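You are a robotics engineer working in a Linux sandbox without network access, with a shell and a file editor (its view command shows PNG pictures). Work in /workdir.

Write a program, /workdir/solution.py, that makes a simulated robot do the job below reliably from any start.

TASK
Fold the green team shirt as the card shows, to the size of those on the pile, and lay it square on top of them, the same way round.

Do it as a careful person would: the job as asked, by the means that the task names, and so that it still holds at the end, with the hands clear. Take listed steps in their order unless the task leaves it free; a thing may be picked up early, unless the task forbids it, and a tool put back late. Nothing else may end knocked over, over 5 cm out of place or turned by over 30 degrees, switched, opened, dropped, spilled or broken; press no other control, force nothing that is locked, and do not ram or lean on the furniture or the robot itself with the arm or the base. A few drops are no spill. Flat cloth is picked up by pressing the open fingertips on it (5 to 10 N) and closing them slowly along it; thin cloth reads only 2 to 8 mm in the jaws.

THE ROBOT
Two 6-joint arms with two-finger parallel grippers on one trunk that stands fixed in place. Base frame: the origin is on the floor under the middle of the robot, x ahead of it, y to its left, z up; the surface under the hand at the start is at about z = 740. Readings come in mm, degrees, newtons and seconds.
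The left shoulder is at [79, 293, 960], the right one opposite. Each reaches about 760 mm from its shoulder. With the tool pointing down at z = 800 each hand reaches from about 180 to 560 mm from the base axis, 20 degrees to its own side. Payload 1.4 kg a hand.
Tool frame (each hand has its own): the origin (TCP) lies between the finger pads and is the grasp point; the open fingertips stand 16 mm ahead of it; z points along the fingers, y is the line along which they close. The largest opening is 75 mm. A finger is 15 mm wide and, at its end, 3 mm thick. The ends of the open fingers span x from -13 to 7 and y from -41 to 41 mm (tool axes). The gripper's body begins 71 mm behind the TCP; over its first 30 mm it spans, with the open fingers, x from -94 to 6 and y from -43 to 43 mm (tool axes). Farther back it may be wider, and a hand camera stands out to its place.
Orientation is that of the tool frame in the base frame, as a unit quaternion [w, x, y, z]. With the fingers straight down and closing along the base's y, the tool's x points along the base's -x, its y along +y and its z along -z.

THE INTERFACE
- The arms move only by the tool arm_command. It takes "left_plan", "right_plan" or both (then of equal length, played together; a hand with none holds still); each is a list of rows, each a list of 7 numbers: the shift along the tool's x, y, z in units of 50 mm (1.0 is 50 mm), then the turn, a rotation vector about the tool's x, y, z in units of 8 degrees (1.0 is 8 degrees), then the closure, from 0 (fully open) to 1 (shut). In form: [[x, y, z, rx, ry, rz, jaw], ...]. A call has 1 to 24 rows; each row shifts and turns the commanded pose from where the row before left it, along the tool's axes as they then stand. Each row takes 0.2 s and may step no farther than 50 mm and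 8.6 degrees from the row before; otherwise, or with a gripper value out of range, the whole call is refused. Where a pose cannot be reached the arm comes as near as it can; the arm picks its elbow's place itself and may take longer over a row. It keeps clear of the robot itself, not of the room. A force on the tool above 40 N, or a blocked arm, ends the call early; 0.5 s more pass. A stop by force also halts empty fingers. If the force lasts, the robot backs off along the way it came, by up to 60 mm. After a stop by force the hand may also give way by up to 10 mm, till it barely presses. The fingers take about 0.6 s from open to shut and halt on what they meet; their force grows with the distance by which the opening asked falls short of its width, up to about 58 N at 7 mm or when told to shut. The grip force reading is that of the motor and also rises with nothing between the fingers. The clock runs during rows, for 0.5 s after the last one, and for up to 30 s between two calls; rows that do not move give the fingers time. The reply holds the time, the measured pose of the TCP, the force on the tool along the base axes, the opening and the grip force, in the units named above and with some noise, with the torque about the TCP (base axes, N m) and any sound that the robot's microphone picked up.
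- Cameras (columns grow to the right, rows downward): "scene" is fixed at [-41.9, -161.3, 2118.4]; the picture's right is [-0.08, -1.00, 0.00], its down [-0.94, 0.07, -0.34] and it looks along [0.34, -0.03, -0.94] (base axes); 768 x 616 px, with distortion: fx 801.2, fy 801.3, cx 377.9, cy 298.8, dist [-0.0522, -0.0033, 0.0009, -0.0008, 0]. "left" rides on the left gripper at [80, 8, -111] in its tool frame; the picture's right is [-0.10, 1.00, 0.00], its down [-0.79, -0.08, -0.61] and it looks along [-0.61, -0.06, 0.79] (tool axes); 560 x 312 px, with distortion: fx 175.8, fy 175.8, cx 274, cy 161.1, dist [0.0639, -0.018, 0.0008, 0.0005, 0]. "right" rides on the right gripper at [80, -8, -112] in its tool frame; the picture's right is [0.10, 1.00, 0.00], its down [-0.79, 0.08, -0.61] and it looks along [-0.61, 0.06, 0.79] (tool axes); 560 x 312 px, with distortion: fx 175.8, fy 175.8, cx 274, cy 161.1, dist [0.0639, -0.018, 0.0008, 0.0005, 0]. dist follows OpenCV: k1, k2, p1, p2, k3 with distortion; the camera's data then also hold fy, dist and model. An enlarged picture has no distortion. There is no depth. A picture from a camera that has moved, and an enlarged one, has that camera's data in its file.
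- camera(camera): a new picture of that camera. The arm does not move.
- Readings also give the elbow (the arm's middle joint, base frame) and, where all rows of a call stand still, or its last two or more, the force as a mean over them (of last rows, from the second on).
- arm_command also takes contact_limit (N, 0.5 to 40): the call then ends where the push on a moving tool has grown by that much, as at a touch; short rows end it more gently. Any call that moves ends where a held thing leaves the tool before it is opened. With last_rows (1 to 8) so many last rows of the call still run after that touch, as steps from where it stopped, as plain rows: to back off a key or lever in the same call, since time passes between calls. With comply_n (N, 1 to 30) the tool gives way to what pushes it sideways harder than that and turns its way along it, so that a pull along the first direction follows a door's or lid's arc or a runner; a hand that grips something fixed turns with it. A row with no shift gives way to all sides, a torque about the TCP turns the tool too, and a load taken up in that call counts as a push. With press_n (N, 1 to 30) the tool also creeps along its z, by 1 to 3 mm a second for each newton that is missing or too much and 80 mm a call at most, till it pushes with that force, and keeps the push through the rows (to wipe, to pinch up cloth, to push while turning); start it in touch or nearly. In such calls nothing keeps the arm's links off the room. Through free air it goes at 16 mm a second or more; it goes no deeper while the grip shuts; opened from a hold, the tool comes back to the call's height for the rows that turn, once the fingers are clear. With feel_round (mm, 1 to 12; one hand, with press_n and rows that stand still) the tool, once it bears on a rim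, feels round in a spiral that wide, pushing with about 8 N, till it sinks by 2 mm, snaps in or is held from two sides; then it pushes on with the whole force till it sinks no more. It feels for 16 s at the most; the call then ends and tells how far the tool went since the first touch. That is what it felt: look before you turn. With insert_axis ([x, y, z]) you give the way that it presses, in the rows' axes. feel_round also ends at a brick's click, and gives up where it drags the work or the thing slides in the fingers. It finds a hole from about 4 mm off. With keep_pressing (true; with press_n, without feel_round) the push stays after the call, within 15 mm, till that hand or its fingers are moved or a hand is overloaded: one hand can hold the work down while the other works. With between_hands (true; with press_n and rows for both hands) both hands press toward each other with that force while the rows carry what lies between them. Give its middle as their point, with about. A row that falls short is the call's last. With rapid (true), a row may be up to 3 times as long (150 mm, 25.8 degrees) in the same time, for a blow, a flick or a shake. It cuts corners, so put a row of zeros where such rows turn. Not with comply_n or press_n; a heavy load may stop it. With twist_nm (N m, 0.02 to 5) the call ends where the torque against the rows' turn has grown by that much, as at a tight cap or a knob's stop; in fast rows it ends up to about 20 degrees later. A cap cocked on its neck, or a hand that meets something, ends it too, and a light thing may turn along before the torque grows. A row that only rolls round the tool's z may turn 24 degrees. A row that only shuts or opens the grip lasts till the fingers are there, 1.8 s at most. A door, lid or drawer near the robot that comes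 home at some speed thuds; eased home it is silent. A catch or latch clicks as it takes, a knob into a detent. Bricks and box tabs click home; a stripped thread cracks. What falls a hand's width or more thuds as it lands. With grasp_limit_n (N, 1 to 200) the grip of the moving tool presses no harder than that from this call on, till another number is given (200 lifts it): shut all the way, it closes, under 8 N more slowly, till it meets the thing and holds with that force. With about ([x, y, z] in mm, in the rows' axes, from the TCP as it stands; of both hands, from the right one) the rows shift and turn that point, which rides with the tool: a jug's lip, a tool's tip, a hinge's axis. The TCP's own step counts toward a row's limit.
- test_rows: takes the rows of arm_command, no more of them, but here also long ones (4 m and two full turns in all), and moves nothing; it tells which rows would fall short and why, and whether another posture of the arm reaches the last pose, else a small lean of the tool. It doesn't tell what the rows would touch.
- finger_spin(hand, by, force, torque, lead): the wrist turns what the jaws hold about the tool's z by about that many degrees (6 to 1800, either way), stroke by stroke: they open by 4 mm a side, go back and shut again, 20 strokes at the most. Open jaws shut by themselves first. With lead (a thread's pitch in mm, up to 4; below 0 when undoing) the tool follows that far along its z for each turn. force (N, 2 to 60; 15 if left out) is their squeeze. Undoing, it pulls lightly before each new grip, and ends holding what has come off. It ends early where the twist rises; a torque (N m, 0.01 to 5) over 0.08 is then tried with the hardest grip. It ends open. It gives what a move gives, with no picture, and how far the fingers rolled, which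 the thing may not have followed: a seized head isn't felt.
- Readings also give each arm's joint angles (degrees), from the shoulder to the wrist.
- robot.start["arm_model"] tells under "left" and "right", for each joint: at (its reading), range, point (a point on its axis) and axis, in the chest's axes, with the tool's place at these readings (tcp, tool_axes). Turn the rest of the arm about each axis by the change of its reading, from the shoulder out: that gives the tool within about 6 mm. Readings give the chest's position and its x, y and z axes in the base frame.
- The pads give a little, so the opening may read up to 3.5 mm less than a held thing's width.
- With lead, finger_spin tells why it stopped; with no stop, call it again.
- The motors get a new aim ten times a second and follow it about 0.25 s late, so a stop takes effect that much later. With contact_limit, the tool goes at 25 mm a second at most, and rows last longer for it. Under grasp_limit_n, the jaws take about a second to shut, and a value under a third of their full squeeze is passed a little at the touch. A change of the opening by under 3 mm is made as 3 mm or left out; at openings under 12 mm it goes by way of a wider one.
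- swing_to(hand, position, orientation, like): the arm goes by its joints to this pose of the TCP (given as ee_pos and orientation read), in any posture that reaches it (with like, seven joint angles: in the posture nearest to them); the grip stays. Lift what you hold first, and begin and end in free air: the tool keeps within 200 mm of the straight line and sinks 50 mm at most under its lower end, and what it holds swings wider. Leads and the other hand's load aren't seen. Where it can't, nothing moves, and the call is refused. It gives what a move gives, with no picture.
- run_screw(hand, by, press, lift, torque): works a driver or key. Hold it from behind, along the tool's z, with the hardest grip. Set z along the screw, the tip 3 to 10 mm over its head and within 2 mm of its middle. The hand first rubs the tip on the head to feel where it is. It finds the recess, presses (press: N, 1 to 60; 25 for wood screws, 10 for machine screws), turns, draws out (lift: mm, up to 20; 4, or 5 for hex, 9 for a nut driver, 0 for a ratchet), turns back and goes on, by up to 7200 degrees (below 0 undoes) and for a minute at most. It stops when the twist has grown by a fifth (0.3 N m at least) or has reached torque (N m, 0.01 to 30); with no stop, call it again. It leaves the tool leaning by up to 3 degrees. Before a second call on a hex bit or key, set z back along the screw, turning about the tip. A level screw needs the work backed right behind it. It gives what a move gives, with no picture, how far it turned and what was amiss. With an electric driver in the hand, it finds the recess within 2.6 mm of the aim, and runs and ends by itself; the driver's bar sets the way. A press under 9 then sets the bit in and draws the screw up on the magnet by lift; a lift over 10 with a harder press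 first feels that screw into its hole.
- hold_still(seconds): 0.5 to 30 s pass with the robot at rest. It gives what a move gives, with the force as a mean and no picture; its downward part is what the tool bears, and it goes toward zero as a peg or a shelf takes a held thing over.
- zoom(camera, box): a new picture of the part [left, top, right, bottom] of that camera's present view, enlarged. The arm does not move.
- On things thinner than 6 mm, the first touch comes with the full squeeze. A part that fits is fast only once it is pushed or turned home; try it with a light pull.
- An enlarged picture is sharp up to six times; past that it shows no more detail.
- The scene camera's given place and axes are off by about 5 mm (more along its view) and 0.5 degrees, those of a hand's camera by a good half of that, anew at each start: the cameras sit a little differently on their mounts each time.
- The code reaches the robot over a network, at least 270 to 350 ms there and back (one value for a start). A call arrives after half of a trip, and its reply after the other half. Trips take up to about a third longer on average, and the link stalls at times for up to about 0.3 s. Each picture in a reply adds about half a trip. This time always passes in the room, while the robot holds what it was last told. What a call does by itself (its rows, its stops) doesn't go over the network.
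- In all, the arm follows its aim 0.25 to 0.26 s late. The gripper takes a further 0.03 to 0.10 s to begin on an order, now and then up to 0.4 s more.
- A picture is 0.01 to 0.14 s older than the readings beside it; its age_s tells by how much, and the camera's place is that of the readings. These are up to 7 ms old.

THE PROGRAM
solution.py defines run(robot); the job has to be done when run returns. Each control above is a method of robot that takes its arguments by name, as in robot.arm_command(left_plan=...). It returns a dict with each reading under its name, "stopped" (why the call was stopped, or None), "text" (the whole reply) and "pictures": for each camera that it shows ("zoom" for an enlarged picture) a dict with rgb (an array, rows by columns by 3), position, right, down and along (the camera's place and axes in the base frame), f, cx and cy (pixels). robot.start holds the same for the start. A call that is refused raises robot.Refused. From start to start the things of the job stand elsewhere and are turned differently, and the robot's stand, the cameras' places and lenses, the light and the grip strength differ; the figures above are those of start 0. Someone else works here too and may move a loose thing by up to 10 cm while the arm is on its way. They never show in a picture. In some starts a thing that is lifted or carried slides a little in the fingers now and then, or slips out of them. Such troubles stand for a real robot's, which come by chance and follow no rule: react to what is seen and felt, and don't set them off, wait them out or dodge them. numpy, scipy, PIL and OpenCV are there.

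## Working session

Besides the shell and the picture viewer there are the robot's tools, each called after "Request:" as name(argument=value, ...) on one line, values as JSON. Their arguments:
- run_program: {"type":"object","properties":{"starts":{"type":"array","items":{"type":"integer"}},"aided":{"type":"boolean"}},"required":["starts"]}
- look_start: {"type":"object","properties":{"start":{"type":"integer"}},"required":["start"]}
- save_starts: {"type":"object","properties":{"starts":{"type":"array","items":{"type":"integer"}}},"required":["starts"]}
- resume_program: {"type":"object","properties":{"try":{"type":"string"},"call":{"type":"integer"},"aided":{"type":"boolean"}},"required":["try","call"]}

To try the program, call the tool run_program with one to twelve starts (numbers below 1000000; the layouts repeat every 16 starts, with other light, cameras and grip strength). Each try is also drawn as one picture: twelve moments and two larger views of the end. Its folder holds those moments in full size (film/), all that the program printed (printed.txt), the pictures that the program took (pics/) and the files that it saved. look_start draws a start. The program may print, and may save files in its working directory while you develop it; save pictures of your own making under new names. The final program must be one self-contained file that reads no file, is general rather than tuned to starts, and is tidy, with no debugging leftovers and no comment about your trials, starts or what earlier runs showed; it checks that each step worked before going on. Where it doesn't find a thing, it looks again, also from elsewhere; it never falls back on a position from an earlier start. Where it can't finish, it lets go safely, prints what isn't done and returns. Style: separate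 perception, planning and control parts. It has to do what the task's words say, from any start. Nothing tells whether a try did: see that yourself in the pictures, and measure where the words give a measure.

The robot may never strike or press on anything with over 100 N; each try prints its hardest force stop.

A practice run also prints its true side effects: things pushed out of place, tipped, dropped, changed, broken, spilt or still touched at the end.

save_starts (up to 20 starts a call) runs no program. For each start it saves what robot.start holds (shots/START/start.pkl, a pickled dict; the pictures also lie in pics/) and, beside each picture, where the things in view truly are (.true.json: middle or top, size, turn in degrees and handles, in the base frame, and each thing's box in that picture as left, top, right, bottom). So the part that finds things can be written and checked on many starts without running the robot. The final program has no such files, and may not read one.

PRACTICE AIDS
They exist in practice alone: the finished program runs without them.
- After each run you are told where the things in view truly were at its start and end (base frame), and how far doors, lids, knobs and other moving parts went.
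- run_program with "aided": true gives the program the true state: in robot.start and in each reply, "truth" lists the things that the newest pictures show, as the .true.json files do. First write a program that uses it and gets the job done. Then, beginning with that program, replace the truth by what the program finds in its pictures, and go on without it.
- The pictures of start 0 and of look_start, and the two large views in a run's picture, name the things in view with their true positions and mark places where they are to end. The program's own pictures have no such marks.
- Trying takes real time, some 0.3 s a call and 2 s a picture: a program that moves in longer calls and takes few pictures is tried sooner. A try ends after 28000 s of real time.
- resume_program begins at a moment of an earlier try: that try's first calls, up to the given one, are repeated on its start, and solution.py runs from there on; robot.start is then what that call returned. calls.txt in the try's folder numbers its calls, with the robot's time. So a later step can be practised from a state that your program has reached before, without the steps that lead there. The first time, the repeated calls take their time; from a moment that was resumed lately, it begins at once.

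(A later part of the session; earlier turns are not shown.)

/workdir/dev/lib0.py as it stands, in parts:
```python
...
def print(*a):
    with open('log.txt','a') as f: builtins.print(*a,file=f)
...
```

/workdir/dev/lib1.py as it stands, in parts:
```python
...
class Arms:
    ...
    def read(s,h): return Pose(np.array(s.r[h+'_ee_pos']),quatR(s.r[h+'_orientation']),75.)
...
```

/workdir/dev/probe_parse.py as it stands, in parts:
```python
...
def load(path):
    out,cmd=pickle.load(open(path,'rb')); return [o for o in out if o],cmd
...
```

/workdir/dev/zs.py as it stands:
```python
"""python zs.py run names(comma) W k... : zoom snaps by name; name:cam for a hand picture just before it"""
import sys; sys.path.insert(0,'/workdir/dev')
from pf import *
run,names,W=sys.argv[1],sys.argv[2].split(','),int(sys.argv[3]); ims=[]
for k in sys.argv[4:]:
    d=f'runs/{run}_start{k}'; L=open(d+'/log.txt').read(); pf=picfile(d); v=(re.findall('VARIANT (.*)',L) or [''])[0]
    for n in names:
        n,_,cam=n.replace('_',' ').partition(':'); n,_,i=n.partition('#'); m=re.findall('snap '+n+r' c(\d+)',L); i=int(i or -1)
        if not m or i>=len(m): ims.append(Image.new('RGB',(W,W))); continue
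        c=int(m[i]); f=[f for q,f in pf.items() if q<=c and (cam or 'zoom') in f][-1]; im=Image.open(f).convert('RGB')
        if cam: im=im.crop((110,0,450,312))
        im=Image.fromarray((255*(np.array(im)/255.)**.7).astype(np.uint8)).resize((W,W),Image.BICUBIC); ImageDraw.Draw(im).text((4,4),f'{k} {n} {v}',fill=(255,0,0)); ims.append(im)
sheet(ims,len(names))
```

View /tmp/a.png

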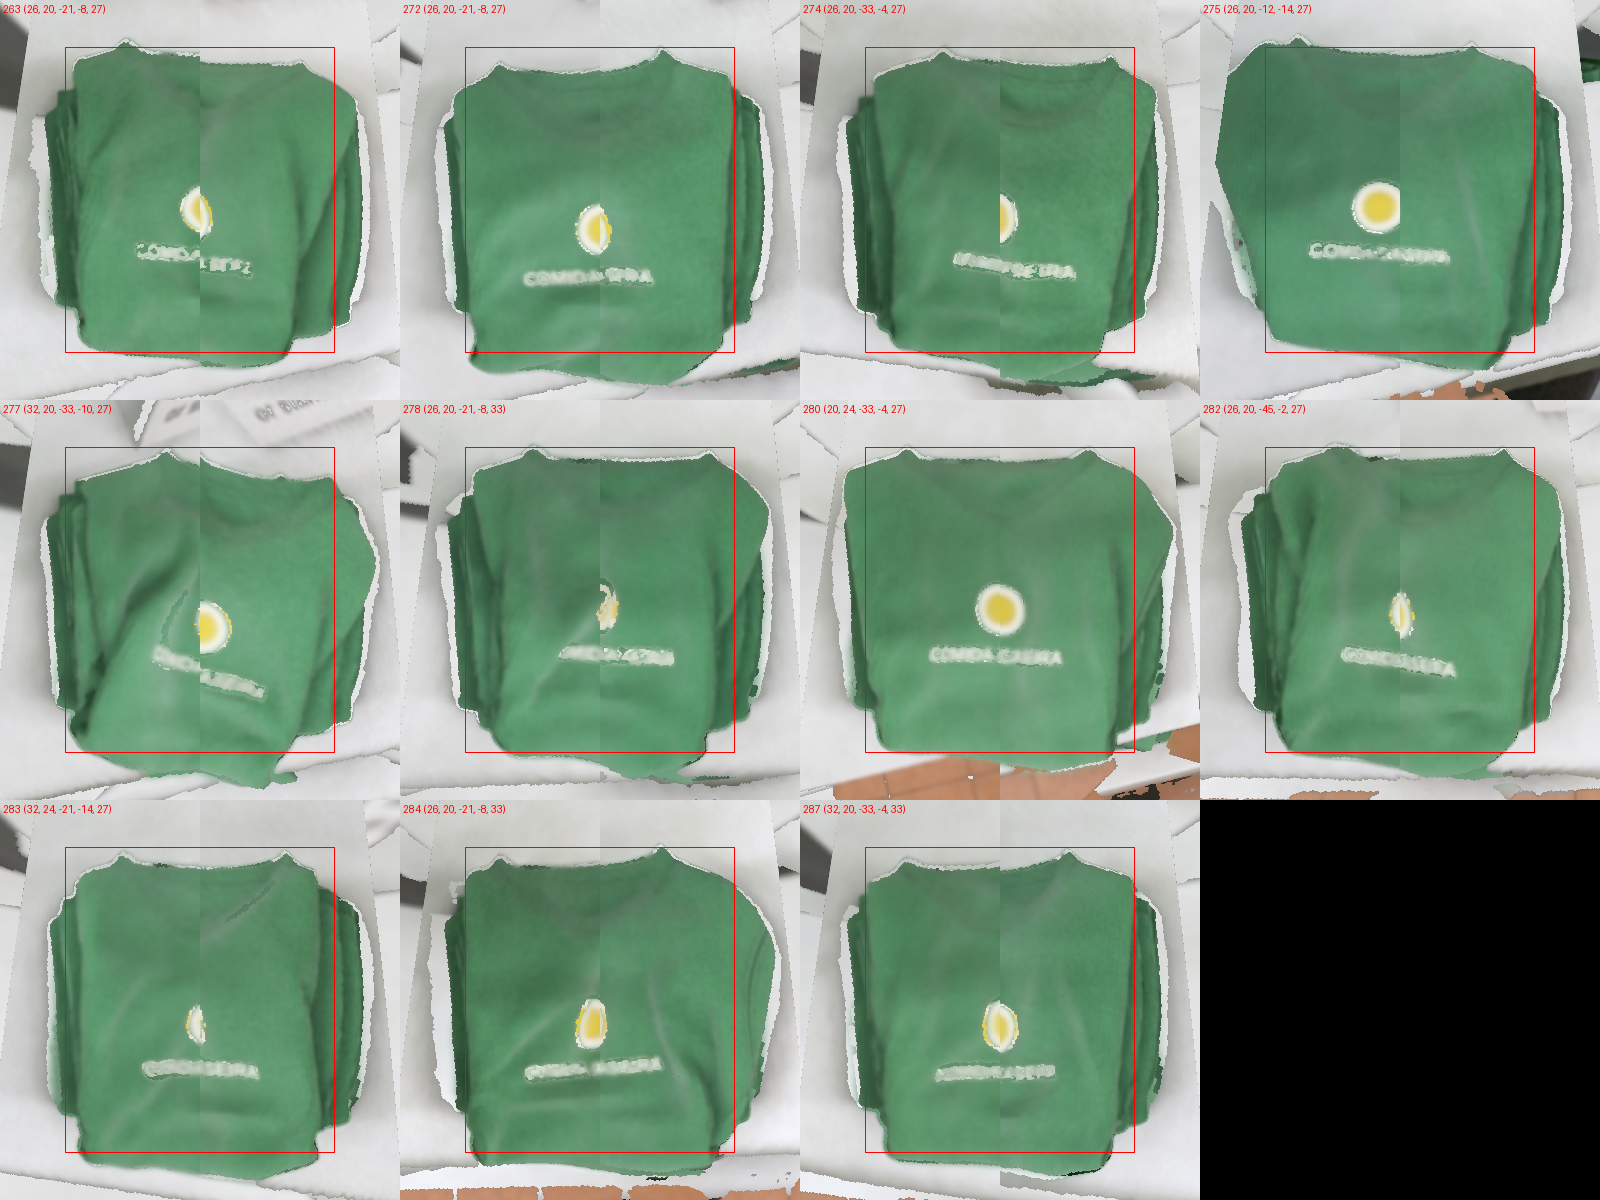

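```bash
cd /workdir; ls runs/021_start275; cat runs/021_start275/printed.txt; ls runs/021_start275/pics | tail -8; python - <<'E'
import json,glob
f=sorted(glob.glob('runs/021_start275/pics/*.true.json'))
print(len(f))
if f: print(open(f[-1]).read()[:3000])
E
cat dev/zz.py; cat dev/laid.py; cat dev/steps.py
```

```text
calls.txt
film
film.png
log.txt
pics
printed.txt
solution.py
state.pkl
The shirt lies folded on the pile.
167_right.json
167_right.png
168_scene.json
168_scene.png
170_right.json
170_right.png
172_zoom.json
172_zoom.png
0
"""python zz.py run name[#i][:cam] cols W k... : one snap per start, as a grid"""
import sys,subprocess
from PIL import Image
run,name,cols,W=sys.argv[1],sys.argv[2],int(sys.argv[3]),int(sys.argv[4]); ks=sys.argv[5:]
if not ks:
    import glob; ks=sorted((d.split('start')[1] for d in glob.glob(f'/workdir/runs/{run}_start*')),key=int)
subprocess.run(['python','/workdir/dev/zs.py',run,name,str(W),*ks],check=True)
im=Image.open('/tmp/a.png'); w=im.size[0]; rows=-(-len(ks)//cols); o=Image.new('RGB',(cols*w,rows*W))
for i in range(len(ks)): o.paste(im.crop((0,i*W,w,(i+1)*W)),((i%cols)*w,(i//cols)*W))
o.save('/tmp/a.png')
"""python dev/laid.py run which(0 first look, -1 last) cols k... : top views of the laid shirt in the true pile frame"""
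exec(open('/workdir/dev/replay.py').read())
run,which,cols=sys.argv[1],int(sys.argv[2]),int(sys.argv[3]); ks=sys.argv[4:] or sorted((d.split('start')[1] for d in glob.glob(f'/workdir/runs/{run}_start*')),key=int)
ims=[]; res=float(os.environ.get('RES',.8)); H=160
for k in ks:
    R=Run(f'/workdir/runs/{run}_start{k}'); st=R.steps('find_laid')
    if not st: continue
    a,b,F,_=st[which]; V=R.views(a,b,False)
    piles=re.findall(r'    pile x (-?\d+), y (-?\d+), turned (-?[\d.]+)',R.L); x,y,t=map(float,piles[-1]); P=Frame((x,y),t,802) if which==0 else Frame(F.origin,F.yaw,802)
    U,W=np.meshgrid(np.arange(H,-H,-res),np.arange(H,-H,-res),indexing='ij'); G=P.at(U,W,18)
    T=[topview(v,P,820,H,H,res)[0].astype(float) for v in V]
    good=[v.from_above((v.rgb.max(-1)>0).astype(np.float32),G)*(.05+v.from_above((v.cloth|v.table|(v.rgb[...,0]>130)).astype(np.float32),G)) for v in V]
    score=[g*(1+.3*np.sign(W*P.uv(v.place()[0])[1])) if v.camera.spread.size>6 else g*.5 for g,v in zip(good,V)]
    T=[np.clip(t*225/np.percentile(t[t.sum(-1)>0].reshape(-1,3),93,axis=0),0,255) for t in T]
    im=np.ascontiguousarray(np.choose(np.argmax(score,0)[...,None],T).astype(np.uint8)); px=lambda uv:np.c_[(H-uv[:,1])/res,(H-uv[:,0])/res]
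    cv2.polylines(im,[px(CORNERS*FOLDED[:2]/2).astype(np.int32)],True,(255,0,0),1)
    im=Image.fromarray(im); ImageDraw.Draw(im).text((3,3),f"{k} "+(re.findall('VARIANT (.*)',R.L) or [''])[0],fill=(255,0,0)); ims.append(im)
w,h=ims[0].size; o=Image.new('RGB',(cols*w,h*-(-len(ims)//cols)))
for i,im in enumerate(ims): o.paste(im,((i%cols)*w,(i//cols)*h))
o.save('/tmp/a.png')
"""python dev/steps.py run idx(comma) cols k... : top views of the looks of fold_in (0..5), 6 = strip"""
exec(open('/workdir/dev/replay.py').read())
run,idx,cols=sys.argv[1],[int(i) for i in sys.argv[2].split(',')],int(sys.argv[3]); ks=sys.argv[4:] or sorted((d.split('start')[1] for d in glob.glob(f'/workdir/runs/{run}_start*')),key=int)
ims=[]; res=float(os.environ.get('RES',1.5))
for k in ks:
    R=Run(f'/workdir/runs/{run}_start{k}'); looks=[]; c=0; F=None; lines=R.L.split('\n')
    for i,l in enumerate(lines):
        m=re.match(r'  c(\d+) ',l)
        if m: c=int(m[1])
        g=re.search(r'-> x (-?\d+), y (-?\d+), turned (-?[\d.]+)',l)
        if g: F=Frame([float(g[1]),float(g[2])],float(g[3]))
        if l.startswith('   cover') and not lines[i-1].startswith('   cover'): looks.append((c,F))
    for j in idx:
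        if j>=len(looks): ims.append(Image.new('RGB',(int(520/res),int(560/res)))); continue
        c,F=looks[j]; V=R.views(c,c+3,False); T=[topview(v,F,748,280,260,res,250)[0].astype(float) for v in V]
        U,W=np.meshgrid(np.arange(530,-30,-res),np.arange(260,-260,-res),indexing='ij'); G=F.at(U,W,8)
        good=[v.from_above((v.cloth|v.table).astype(np.float32),G) for v in V]
        score=[good[0]*(1+.2*(W>0))+.01*(T[0].sum(-1)>0),good[1]*(1+.2*(W<=0))+.01*(T[1].sum(-1)>0),good[2]*float(os.environ.get('SC',.9))+.005]
        T=[np.clip(t*225/np.percentile(t[t.sum(-1)>0].reshape(-1,3),90,axis=0),0,255) for t in T]
        im=np.choose(np.argmax(score,0)[...,None],T).astype(np.uint8); im=Image.fromarray(im); ImageDraw.Draw(im).text((3,3),f"{k} #{j} "+(re.findall('VARIANT (.*)',R.L) or [''])[0],fill=(255,0,0)); ims.append(im)
w,h=ims[0].size; o=Image.new('RGB',(cols*w,h*-(-len(ims)//cols)))
for i,im in enumerate(ims): o.paste(im,((i%cols)*w,(i//cols)*h))
o.save('/tmp/a.png')
```

```bash
cd /workdir; tail -40 runs/021_start276/log.txt | cut -c1-260
```

```text
   STOP None ['right hand out of reach, approached as far as the arm can: row 3 (row 3: the arm would meet the other arm; short by 4.0 mm and 0.0 degrees)']
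   STOP None ['right hand out of reach, approached as far as the arm can: row 1 (row 1: the arm would meet the other arm; short by 13.0 mm and 1.0 degrees)']
   STOP None ['right hand out of reach, approached as far as the arm can: row 1 (row 1: the arm would meet the other arm; short by 8.0 mm and 0.0 degrees)']
   STOP None ['right hand out of reach, approached as far as the arm can: row 1 (row 1: the arm would meet the other arm; short by 15.0 mm and 1.0 degrees)']
   STOP None ['right hand out of reach, approached as far as the arm can: row 1 (row 1: the arm would meet the other arm; short by 17.0 mm and 0.0 degrees)']
  c149 t=270.9 rt=1620 left n=53 room=3 at=[266. -75. 844.] [-104.   19.   15.] err=[-0.1 -0.  -3.3] F=[1.6, -3.3, -0.8] op=29.5
  c149 t=270.9 rt=1620 right n=53 room=8 at=[ 249. -219.  845.] [ 76.  19. -15.] err=[0. 0. 0.] F=[1.5, -0.7, 0.4] op=30.4
  c150 t=273.1 rt=1639 left n=6 room=45 at=[266. -73. 852.] [-104.   18.   14.] err=[-0.4  1.5 -4.5] F=[0.0, 0.7, -0.8] op=39.6
  c151 t=275.4 rt=1648 right n=6 room=21 at=[ 246. -221.  855.] [ 76.  19. -14.] err=[-2.8 -2.4 -1.8] F=[-0.2, 0.4, -0.8] op=39.4
  c152 t=277.4 rt=1650 left n=6 room=41 at=[266. -73. 904.] [-105.   18.   14.] err=[ 0.   1.5 -5.9] F=[0.3, 2.1, -1.9] op=39.6
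  c153 t=279.5 rt=1653 right n=6 room=23 at=[ 245. -220.  907.] [ 76.  19. -14.] err=[-3.6 -1.6 -2.5] F=[-0.6, -1.1, -1.2] op=39.4
   drag x 382, y -181, turned -14.0 -> x 358, y -439, turned -28.8 room 8 angles [-84.5 -39.5   0. ] at [0. 0.]
  c154 t=285.2 rt=1658 right n=23 room=13 at=[ 373. -131.  889.] [-84. -39.  -0.] err=[-4.5 -1.3 -1.3] F=[3.9, -1.1, -0.8] op=75.1
  c154 t=285.2 rt=1658 left n=23 room=24 at=[301. 481. 979.] [20. 10.  0.] err=[ 0.7  1.  -0.9] F=[2.9, 0.8, 0.9] op=73.6
  c156 t=292.3 rt=1763 right n=27 room=29 at=[ 363. -374.  832.] [-98. -42.  -1.] err=[ 8.3 27.1 58.4] F=[-0.8, 9.2, 19.5] op=74.9
  c157 t=293.8 rt=1788 right n=3 room=35 at=[ 363. -388.  831.] [-98. -42.  -2.] err=[ 4.8 27.8 58. ] F=[0.9, 8.4, 17.9] op=75.1
  c158 t=296.0 rt=1810 right n=7 room=17 at=[ 366. -388.  894.] [-100.  -40.    0.] err=[-1.  -0.2 -0.4] F=[1.6, -0.9, -1.6] op=75.1
stroke c153-158 cpu 0.2 -> None
  c159 t=297.1 rt=1811 left n=1 room=24 at=[300. 481. 979.] [20. 10.  0.] err=[ 0.5  0.8 -1.1] F=[1.4, 0.6, 0.5] op=73.6
  c160 t=299.8 rt=1813 right n=8 room=9 at=[ 350. -363.  988.] [-47.  -8.  16.] err=[-1.9 -4.1 -1.1] F=[5.7, -2.6, 0.7] op=75.1
  c163 t=303.3 rt=1817 right n=8 room=8 at=[ 319. -456.  971.] [ 4. -8. -8.] err=[-3.5 -2.2  2. ] F=[-0.7, -0.6, 0.0] op=75.1
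check_pile c158-164 cpu 0.2 -> None
    pile x 389, y -432, turned -22.6 z 824 | true x 360, y -399, turned -25.0 {2: (360, -399, 792, -25), 1: (359, -404, 771, -24), 0: (367, -399, 750, -27)}
   drag x 389, y -432, turned -22.6 -> x 358, y -439, turned -28.8 room 8 angles [ 49.7 -39.5   0. ] at [0. 0.]
  c165 t=306.3 rt=1819 right n=7 room=8 at=[ 352. -474.  916.] [ 49. -36.  -0.] err=[-4.  -2.6  3.7] F=[-2.3, -0.8, 0.5] op=75.1
  c165 t=306.3 rt=1819 left n=7 room=24 at=[300. 481. 979.] [20. 10.  0.] err=[ 0.3  0.7 -1.2] F=[1.4, 0.8, -0.1] op=73.6
  c166 t=309.8 rt=1841 right n=13 room=11 at=[ 347. -475.  828.] [ 47. -36.  -4.] err=[ 17.8 -13.8  56.1] F=[8.8, 4.4, 23.5] op=74.5
  c167 t=311.2 rt=1855 right n=3 room=34 at=[ 340. -477.  830.] [ 47. -34.  -7.] err=[ 35.5 -14.1  58.1] F=[15.6, 7.6, 26.9] op=74.3
  c168 t=312.7 rt=1870 right n=3 room=38 at=[ 332. -480.  830.] [ 47. -34. -10.] err=[ 46.6 -17.7  58.4] F=[15.8, 5.3, 29.5] op=74.2
  c169 t=314.9 rt=1889 right n=7 room=10 at=[ 320. -478.  895.] [ 44. -40.  -0.] err=[-1.  -3.9  0.5] F=[-1.7, 0.9, -2.4] op=75.1
stroke c164-169 cpu 0.1 -> None
  c170 t=316.0 rt=1892 left n=1 room=24 at=[300. 481. 979.] [20. 10.  0.] err=[ 0.2  0.5 -0.9] F=[1.4, 0.4, -0.6] op=73.6
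  c171 t=319.7 rt=1894 right n=14 room=9 at=[ 349. -362.  986.] [-46.  -8.  16.] err=[-2.5 -2.5 -2.7] F=[1.4, -0.7, -0.2] op=75.1
  c174 t=323.2 rt=1899 right n=8 room=8 at=[ 320. -457.  971.] [ 4. -8. -8.] err=[-3.1 -3.1  1.5] F=[-4.5, 0.8, -1.2] op=75.1
check_pile c169-175 cpu 0.2 -> None
    pile x 370, y -437, turned -22.6 z 824 | true x 359, y -399, turned -25.0 {2: (359, -399, 792, -25), 1: (359, -404, 771, -24), 0: (367, -399, 750, -27)}
  c176 t=326.7 rt=1902 left n=10 room=16 at=[321. 259. 982.] [-0.  0. -0.] err=[ 1.4 -1.1  1.9] F=[0.4, 1.8, 0.3] op=73.6
  c176 t=326.7 rt=1902 right n=10 room=4 at=[319. -62. 979.] [-0.  0. -0.] err=[-1.  -1.6 -1.3] F=[-6.9, -7.0, -4.9] op=75.1
do c0-176 cpu 7.6 -> None
  snap end c177 own [[78,77,-16],[42,-37,-15],[13,20,-7],[-2,-33,-5],[101,5,-26]] top 24 corners [[-153,-51,-5],[83,-84,-42],[94,103,-1],[-124,116,11],[101,5,-26]] top 24
```

```bash
cd /workdir; ls; f=$(ls shots/0/pics/*scene*.true.json 2>/dev/null | head -1); python - <<E
import json
d=json.load(open("$f"))
for t in (d if isinstance(d,list) else d.get('things',d)):
    if 'shirt' in t['name'] or 'card' in t['name']: print(t)
E
```

```text
dev
old
pics
runs
shots
solution.py
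src
start0
{'name': 'green team shirt', 'centre': [499.0, 65.0, 742.0], 'corners': [[238.0, 246.0, 743.0], [241.0, -119.0, 742.0], [628.0, -208.0, 743.0], [624.0, 341.0, 743.0]], 'top_z': 747.0, 'own_corners': [[241.0, -119.0, 742.0], [238.0, 246.0, 743.0], [624.0, 341.0, 743.0], [628.0, -208.0, 743.0]], 'lies_open': 1.0, 'neck': [723.0, 67.0, 742.0], 'box': [122, 167, 384, 434]}
{'name': 'folded team shirt', 'centre': [334.0, -324.0, 792.0], 'size': [215.0, 244.0, 21.0], 'yaw': -103.0, 'tilt': 0, 'foot_top_z': [781.0, 802.0], 'box': [404, 281, 524, 419]}
{'name': 'folded team shirt', 'centre': [335.0, -340.0, 771.0], 'size': [215.0, 244.0, 21.0], 'yaw': -101.0, 'tilt': 0, 'foot_top_z': [759.0, 783.0], 'box': [481, 304, 525, 421]}
{'name': 'folded team shirt', 'centre': [342.0, -333.0, 750.0], 'size': [215.0, 244.0, 21.0], 'yaw': -104.0, 'tilt': 0, 'foot_top_z': [738.0, 762.0]}
```

```bash
cd /workdir; python dev/zz.py 021 end 4 400
```

```text
(no output)
```

View /tmp/a.png

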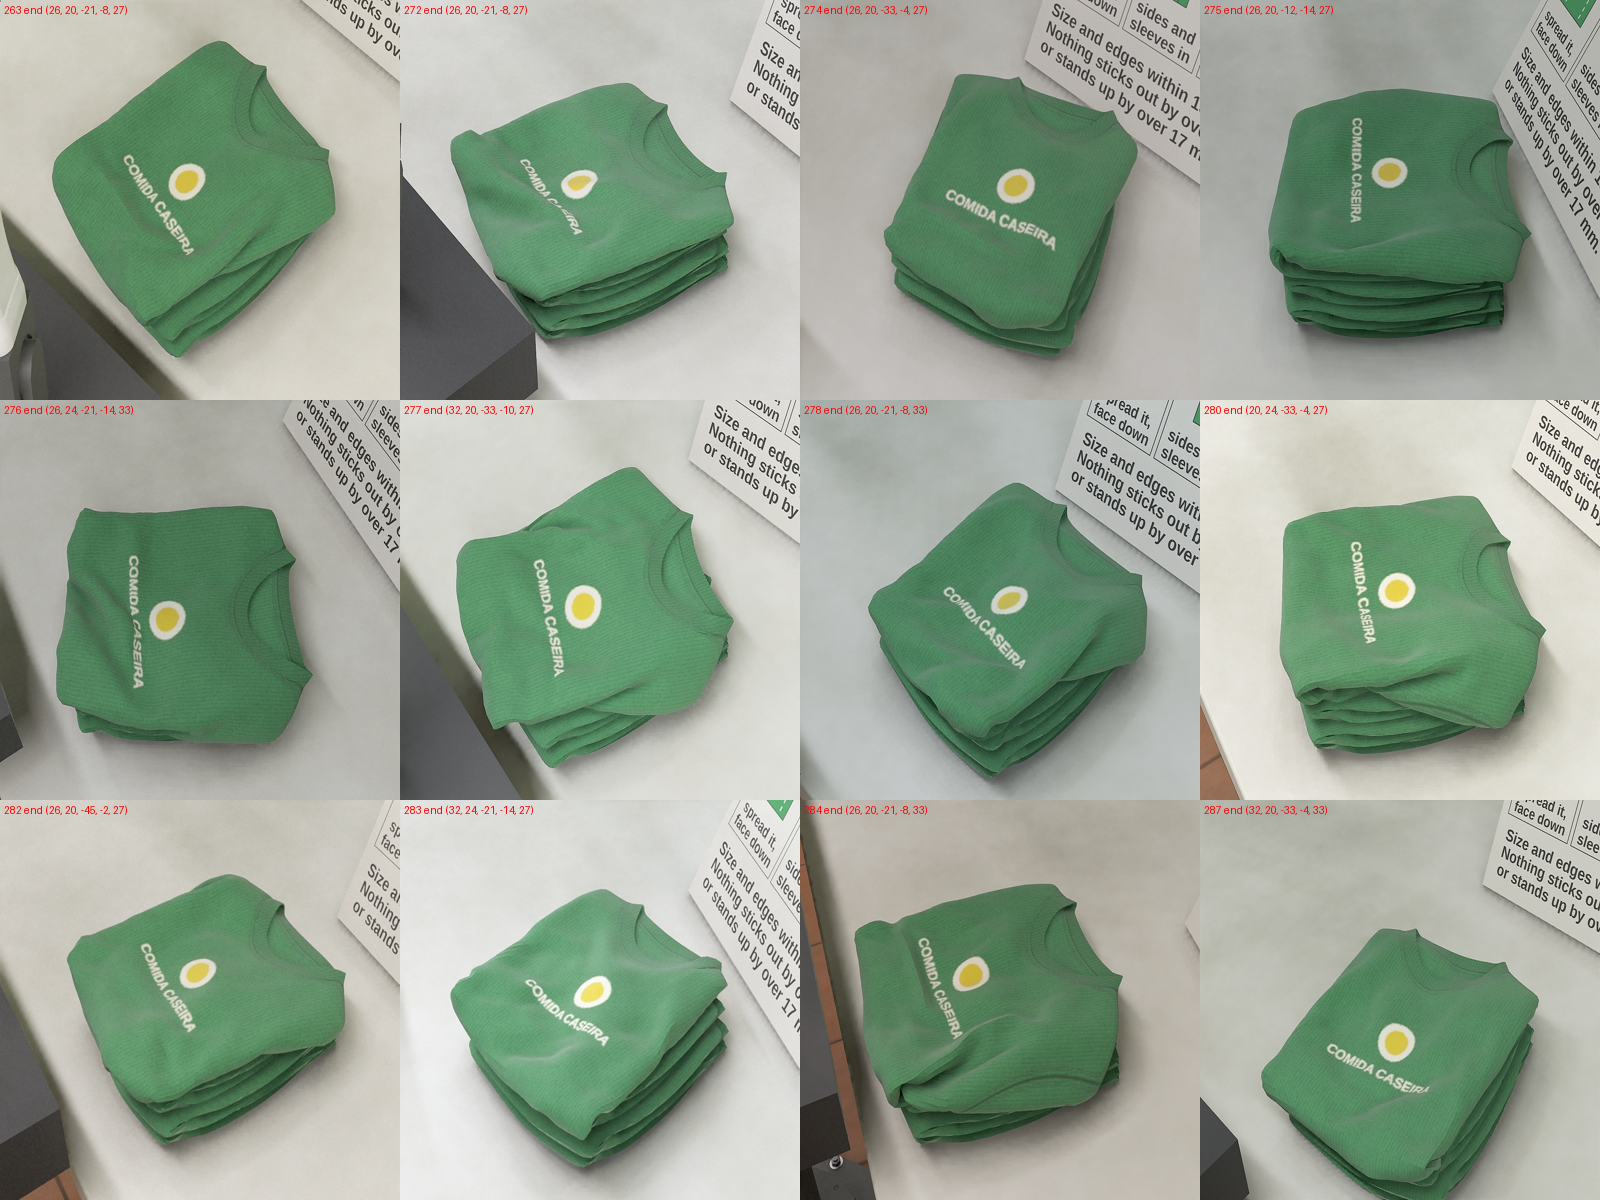

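```bash
cd /workdir; cat src/b_perception.py
```

```text
# -------------------------------------------------------------- perception

HALF_SHIRT = [(0, 182), (294, 181), (281, 217), (378, 280), (418, 220),
              (452, 158), (486, 73), (498, 57), (486, 31), (481, 0)]
CUFF = np.array([359.0, 231.0])               # where a sleeve is pinched
RIM = TABLE + 4                               # the height of the spread shirt's rim
DISC_AREA = 520.0
MAP_CELL = 8.0
MAP_X, MAP_Y = np.meshgrid(np.arange(0, 1000, MAP_CELL),
                           np.arange(-900, 900, MAP_CELL), indexing="ij")


def mirrored(half):
    """A closed outline from its left half, given from hem to collar."""
    return np.array(list(half) + [(u, -v) for u, v in half[::-1] if v] + half[:1], float)


def spread_outline(_size=()):
    return mirrored(HALF_SHIRT)


def flank_outline(side, _size=()):
    """One side of the spread shirt, from the middle of the hem past the collar."""
    return np.r_[[(0, 0)], spread_outline()[:13]][::side] * [1, side]


def sleeve_outline(side, swing):
    """One sleeve and the collar; swing is the sleeve's shift (u, v) and its turn."""
    outline = spread_outline()[2:13]
    outline[:3] = Frame(CUFF + swing[:2], swing[2]).at(*(outline[:3] - CUFF).T)[:, :2]
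    outline[3] += 0.35 * np.asarray(swing[:2])
    return outline[::side] * [1, side]


def strip_outline(size):
    """The shirt with its sides in; size is its width at hem, waist and shoulders."""
    hem, waist, shoulder = np.divide(size, 2)
    top = np.interp(shoulder, [73, 158], [486, 452])
    return mirrored([(0, hem), (240, waist), (top, shoulder)] + HALF_SHIRT[6:])


def collar_outline(size):
    """The top end of that strip, which stays on the table as the hem rises."""
    outline = strip_outline(size)[1:-2]
    outline[[0, -1]] += 0.6 * (outline[[1, -2]] - outline[[0, -1]])
    return outline


def packet_outline(size):
    """The folded shirt about its middle; size is its length and width."""
    u, v = np.divide(size, 2)
    return mirrored([(-u, v - 10), (10 - u, v), (u - 15, v), (u, v - 15)])


def sample(image, pixels):
    x, y = np.nan_to_num(pixels, nan=-9).astype(np.float32).reshape(-1, 2).T
    return cv2.remap(image, x[None], y[None], cv2.INTER_LINEAR).reshape(pixels.shape[:-1])


class SceneCamera:
    """The fixed camera; error is a shift and a turn of its given place."""

    spread = np.array([6, 6, 8, 0.5, 0.5, 0.5], float)

    def __init__(self):
        self.error = np.zeros(6)

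    def stance(self, position, axes):
        return position, axes

    def place(self, stance, error):
        return stance[0] + error[:3], turned(error[3:]) @ stance[1]


class HandCamera:
    """A camera on a gripper; it shares the errors of its arm."""

    spread = Arm.spread

    def __init__(self, arm, tool, picture):
        self.arm, self.error = arm, arm.error
        self.offset = tool[1].T @ (np.asarray(picture["position"]) - tool[0])
        self.axes = tool[1].T @ picture_axes(picture)

    def stance(self, position, axes):
        tool = axes @ self.axes.T
        return inverse(self.arm.hand, position - tool @ self.offset, tool)[0]

    def place(self, stance, error):
        position, axes = self.arm.pose(stance, error)
        return position + axes @ (self.offset + error[9:]), axes @ self.axes


def picture_axes(picture):
    return np.column_stack([picture[k] for k in ("right", "down", "along")])


class View:
    """One picture: which pixels are cloth or table, and where the two meet."""

    def __init__(self, camera, picture):
        self.camera = camera
        self.stance = camera.stance(np.asarray(picture["position"], float),
                                    picture_axes(picture))
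        self.lens = np.array([[picture["f"], 0, picture["cx"]],
                              [0, picture.get("fy", picture["f"]), picture["cy"]],
                              [0, 0, 1]], float)
        self.dist = np.array(picture.get("dist", np.zeros(5)), float)
        self.rgb = cv2.GaussianBlur(picture["rgb"].astype(np.float32), (0, 0), 0.7)
        red, green, blue = cv2.split(self.rgb)
        self.greenness = (green - (red + blue) / 2) / (red + green + blue + 10)
        self.pale = np.minimum(np.minimum(red, green), blue)
        self.cloth = (self.greenness > 0.11) & (green > 1.15 * red)
        self.table = (self.greenness < 0.045) & (self.pale > max(0.6 * np.percentile(self.pale, 90), 70))
        self.rim, self.beyond_rim = self._find_rim()

    def _find_rim(self):
        """Rays to the cloth's rim against the table, and to a pixel outside."""
        mask = self.cloth.astype(np.uint8)
        contours = cv2.findContours(mask, cv2.RETR_LIST, cv2.CHAIN_APPROX_NONE)[0]
        contours = [c[::3, 0] for c in contours if len(c) > 60]
        if not contours:
            return np.zeros((0, 3)), np.zeros((0, 3))
        pixels = np.concatenate(contours).astype(np.float32)
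        soft = cv2.GaussianBlur(mask.astype(np.float32), (0, 0), 1.5)
        normal = -stacked(*[sample(cv2.Sobel(soft, -1, *d), pixels) for d in ((1, 0), (0, 1))])
        normal /= norm(normal)[:, None] + 1e-9
        inside, outside, farther = (sample(self.pale, pixels + k * normal) for k in (-3, 4, 12))
        bright = np.maximum(1.8 * inside + 15, 75)
        lit, shaded = outside > bright, (farther > bright) & (outside > inside)
        keep = (lit | shaded) & (sample(self.greenness, pixels + 4 * normal) < 0.05)
        profile = stacked(*[sample(self.pale, pixels + k * normal)
                            for k in np.arange(-2, 3.1, 0.5)])
        share = np.clip((profile - inside[:, None]) / (outside - inside + 1e-6)[:, None], 0, 1)
        pixels = (pixels + normal * np.where(lit, 3.25 - 0.5 * share.sum(1), 0.5)[:, None])[keep]
        return self.rays(pixels), self.rays(pixels + normal[keep])

    def rays(self, pixels):
        if len(pixels) == 0:
            return np.zeros((0, 3))
        flat = cv2.undistortPoints(np.asarray(pixels, float)[:, None], self.lens, self.dist)
        return stacked(*flat[:, 0].T, 1)

    def place(self, error=None):
        return self.camera.place(self.stance, self.camera.error if error is None else error)

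    def land(self, rays, height, error=None):
        """Where these rays meet a level plane."""
        origin, axes = self.place(error)
        way = rays @ axes.T
        return origin + way * ((height - origin[2]) / np.minimum(way[:, 2:], -1e-3))

    def pixels(self, points):
        origin, axes = self.place()
        local = (points - origin) @ axes
        flat = local[..., :2] / np.where(local[..., 2:] > 1, local[..., 2:], np.nan)
        r2 = dot(flat, flat)
        r2 = np.where(r2 < 3.6, r2, np.nan)
        flat = flat * (1 + self.dist[0] * r2 + self.dist[1] * r2 ** 2)[..., None]
        return flat * np.diag(self.lens)[:2] + self.lens[:2, 2]

    def hide(self, corners):
        """Leave out whatever shows within the solid that has these corners."""
        corners = np.asarray(corners, float)
        between = np.linspace(corners[:, None], corners[None], 9).reshape(-1, 3)
        pixels = self.pixels(between)
        pixels = pixels[np.isfinite(pixels).all(1)]
        if len(pixels) < 3:
            return
        mask = np.zeros(self.cloth.shape, np.uint8)
        cv2.fillConvexPoly(mask, cv2.convexHull(pixels.astype(np.int32)), 1)
        self.cloth, self.table = self.cloth & (mask == 0), self.table & (mask == 0)
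        if len(self.rim):
            origin, axes = self.place()
            keep = sample(mask, self.pixels(origin + 100 * self.rim @ axes.T)) == 0
            self.rim, self.beyond_rim = self.rim[keep], self.beyond_rim[keep]

    def from_above(self, image, points):
        x, y = cv2.split(np.nan_to_num(self.pixels(points), nan=-9).astype(np.float32))
        return cv2.remap(image, x, y, cv2.INTER_LINEAR)


def cloth_map(views, height):
    """A map of the table: 1 where cloth shows, -1 where the bare top does."""
    grid = stacked(MAP_X, MAP_Y, height)
    votes = [view.from_above(view.cloth.astype(np.float32) - view.table, grid) for view in views]
    return np.clip(np.sum(votes, 0), -1, 1)


def search(seen, outline, yaws, near, radius):
    """The place near a point at which an outline best matches the map.

    Returns its frame and a score, which is 1 for a full and perfect view.
    """
    half = int(norm(outline).max() / MAP_CELL) + 5
    allowed = np.hypot(MAP_X - near[0], MAP_Y - near[1]) <= radius
    best = (None, -np.inf)
    for yaw in yaws:
        corners = Frame((0, 0), yaw).at(*outline.T)[:, [1, 0]] / MAP_CELL + half
        inside = np.zeros((2 * half + 1,) * 2, np.uint8)
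        cv2.fillPoly(inside, [np.round(corners * 16).astype(np.int32)], 1, shift=4)
        band = cv2.dilate(inside, np.ones((7, 7), np.uint8)) - inside
        kernel = (inside / inside.sum() - band / band.sum()).astype(np.float32) / 2
        score = cv2.filter2D(seen, -1, kernel, borderType=cv2.BORDER_CONSTANT)
        cell = np.unravel_index(np.where(allowed, score, -9).argmax(), score.shape)
        if score[cell] > best[1]:
            best = Frame((MAP_X[cell], MAP_Y[cell]), yaw), float(score[cell])
    return best


def outline_sides(outline):
    """The start, the span and the outward normal of each side."""
    span = np.diff(outline, axis=0)
    return outline[:-1], span, stacked(-span[:, 1], span[:, 0]) / (norm(span)[:, None] + 1e-9)


def match_rim(view, frame, outline, height, gate, error=None):
    """Pair rim points with the outline's sides.

    Returns which points, their sides, their noise, and how far outside they
    seem because a thick edge, seen aslant, hides the table behind it.
    """
    points = frame.uv(view.land(view.rim, height, error))
    outward = frame.uv(view.land(view.beyond_rim, height, error)) - points
    start, span, normal = outline_sides(outline)
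    origin = view.place(error)[0]
    slant = (points - frame.uv(origin)) @ normal.T / (origin[2] - height)
    blur = (height - RIM) * np.maximum(slant, -0.3 * slant)
    bulge = (height - RIM) * (np.hypot(1, slant) - 1 + 0.5 * np.maximum(slant, 0))
    offset = points[:, None] - start - bulge[..., None] * normal
    share = np.clip(dot(offset, span) / (dot(span, span) + 1e-9), 0, 1)
    distance = norm(offset - share[..., None] * span)
    step = outward @ normal.T
    distance[step < 0.45 * norm(outward)[:, None]] = np.inf
    pairs = np.arange(len(points)), distance.argmin(1)
    pixel = step[pairs]
    index = np.flatnonzero((distance[pairs] < gate * np.clip(pixel, 1, 2.5)) & (pixel < 7))
    noise = norm(stacked(pixel, 1.5, blur[pairs]))
    return index, pairs[1][index], noise[index], bulge[pairs][index]


Fit = namedtuple("Fit", "frame size doubt")


def fit_outline(views, frame, shape, size=(), leeway=(), height=RIM,
                gates=(20, 14, 9, 6, 4, 4), calibrate=False):
    """Lay an outline, shape(size), on the rims that the views show.

    leeway says how far each size may differ from the given one. With
    calibrate, the cameras' errors are found too. The result also holds the
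    doubt that is left about the least certain corner.
    """
    cameras = list(dict.fromkeys(v.camera for v in views)) if calibrate else []
    own = 3 + len(size)
    ends = np.cumsum([own] + [len(c.error) for c in cameras])
    slot = {c: slice(a, b) for c, a, b in zip(cameras, ends, ends[1:])}
    x = np.concatenate([frame.origin[:2], [frame.yaw], size] + [c.error for c in cameras])
    expected = np.concatenate([x[:own], np.zeros(len(x) - own)])
    spread = np.concatenate([[40, 40, 12], leeway] + [c.spread for c in cameras])

    def error(view, x):
        return x[slot[view.camera]] if calibrate else None

    def misfit(points, sides, x):
        start, _, normal = outline_sides(shape(x[3:own]))
        return dot(Frame(x, x[2]).uv(points) - start[sides], normal[sides])

    for gate in gates:
        stiffness = np.diag(spread ** -2.0)
        pull = (expected - x) / spread ** 2
        outline = shape(x[3:own])
        for view in (v for v in views if len(v.rim)):
            index, sides, noise, bulge = match_rim(view, Frame(x, x[2]), outline, height, gate, error(view, x))
            if len(index) < 8:
                continue
            points = view.land(view.rim[index], height, error(view, x))
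            now = misfit(points, sides, x)
            slope = np.zeros((len(index), len(x)))
            for k, nudged in enumerate(x + 0.01 * np.eye(len(x))):
                if k < own:
                    slope[:, k] = (misfit(points, sides, nudged) - now) / 0.01
                elif slot[view.camera].start <= k < slot[view.camera].stop:
                    moved = view.land(view.rim[index], height, error(view, nudged))
                    slope[:, k] = (misfit(moved, sides, x) - now) / 0.01
            now -= bulge
            weight = min(1, 30 / len(index)) / noise ** 2 / (1 + (now / noise / gate * 3) ** 2)
            stiffness += slope.T @ (slope * weight[:, None])
            pull -= slope.T @ (now * weight)
        x = x + np.linalg.solve(stiffness, pull)
    for camera in cameras:
        camera.error[:] = x[slot[camera]]
    corners = np.array([Frame(y, y[2]).at(*shape(y[3:own]).T).ravel() for y in x + 0.01 * np.eye(own + 1, len(x), -1)])
    slope = (corners[1:] - corners[0]).T / 0.01
    doubt = np.sqrt(dot(slope @ np.linalg.inv(stiffness)[:own, :own], slope).max())
    return Fit(Frame(x, x[2]), x[3:own], doubt)


def see_print(view, height):
    """The chest prints in a view, taken to lie level at about this height.

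    Each is a frame at the print's disc, with u pointing away from its line of
    text, and the size of a pixel there.
    """
    red, green, blue = cv2.split(view.rgb)
    yellow = (blue < 0.55 * green) & (red > 0.92 * green) & (red > 70)
    _, _, stats, middles = cv2.connectedComponentsWithStats(yellow.astype(np.uint8))
    found = []
    for area, middle in zip(stats[1:, cv2.CC_STAT_AREA], middles[1:]):
        disc, right, below = view.land(view.rays(middle + np.eye(3, 2, -1)), height)
        pixel = np.sqrt(norm(np.cross(right - disc, below - disc)))
        if area < 12 or not 0.45 < area * pixel ** 2 / DISC_AREA < 1.8:
            continue
        ring = disc + np.array([[16], [26]])[..., None] * heading(np.arange(0, 360, 10))
        if view.from_above(view.greenness, ring)[1].mean() < 0.1:
            continue
        white, ground = np.median(view.from_above(view.pale, ring), 1)
        yaws = np.arange(0, 360, 2.0)
        reach, along = np.arange(-54, -17, 2.0), np.r_[-56:-19:2, 20:57:2]
        grid = (disc + reach[:, None, None, None] * heading(yaws)[:, None]
                + along[:, None] * heading(yaws + 90)[:, None])
        ink = view.from_above(view.pale, grid.reshape(len(reach), -1, 3))
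        ink = ink.reshape(len(reach), len(yaws), 2, -1).mean(-1) - ground
        line = (ink[7:12].mean(0) - np.maximum(ink[:3].mean(0), ink[-3:].mean(0))).min(-1)
        if white < ground + 30 or line.max() < 0.12 * (white - ground):
            continue
        ink = np.maximum(ink[:, line.argmax()] - 0.3 * line.max(), 1e-3)
        right_end, left_end = reach @ ink / ink.sum(0)
        yaw = yaws[line.argmax()] + np.degrees((right_end - left_end) / 76)
        found.append((Frame(disc, yaw, height), pixel))
    return found


def locate_print(views, height, near, radius, doubt=15.0):
    """The frame of the print near a point, or None if no view shows one.

    Its height is found from the views too; doubt is how far from the given
    height it may be.
    """
    stiffness, pull = np.diag([0, 0, doubt ** -2.0]), UP * height / doubt ** 2
    facing = np.zeros(3)
    for view in views:
        for frame, pixel in see_print(view, height):
            if norm(frame.uv(near)) < radius:
                way = frame.origin - view.place()[0]
                weight = 1 / (1 + pixel ** 2 + (dot(way, way) / 250 ** 2))
                across = weight * (np.eye(3) - np.outer(way, way) / dot(way, way))
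                stiffness, pull = stiffness + across, pull + across @ frame.origin
                facing += weight * frame.u
    if not facing.any():
        return None
    disc = np.linalg.solve(stiffness, pull)
    return Frame(disc, bearing(facing), disc[2])


def covered(views, frame, corner, size):
    """The share of a patch of the table that the views show under cloth."""
    u, v = np.meshgrid(*np.linspace(corner, np.add(corner, size), 8).T)
    cloth, table = (sum(view.from_above(getattr(view, kind).astype(np.float32), frame.at(u, v, 3)).sum()
                        for view in views) for kind in ("cloth", "table"))
    return (cloth + 1) / (cloth + table + 2)


def bare_area(view, frame, outline, slack=12):
    """The area in cm2 well within an outline in which a view shows bare table."""
    low, high = outline.min(0) - slack, outline.max(0) + slack
    u, v = np.mgrid[low[0]:high[0]:4, low[1]:high[1]:4]
    inside = np.zeros(u.shape, np.uint8)
    cv2.fillPoly(inside, [np.round((outline - low)[:, ::-1] * 4).astype(np.int32)], 1, shift=4)
    inside = cv2.erode(inside, np.ones((slack // 2 + 1,) * 2, np.uint8)) > 0
    table = view.from_above(view.table.astype(np.float32), frame.at(u, v, RIM - TABLE))
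    return 0.16 * (inside & (table > 0.5)).sum()
```

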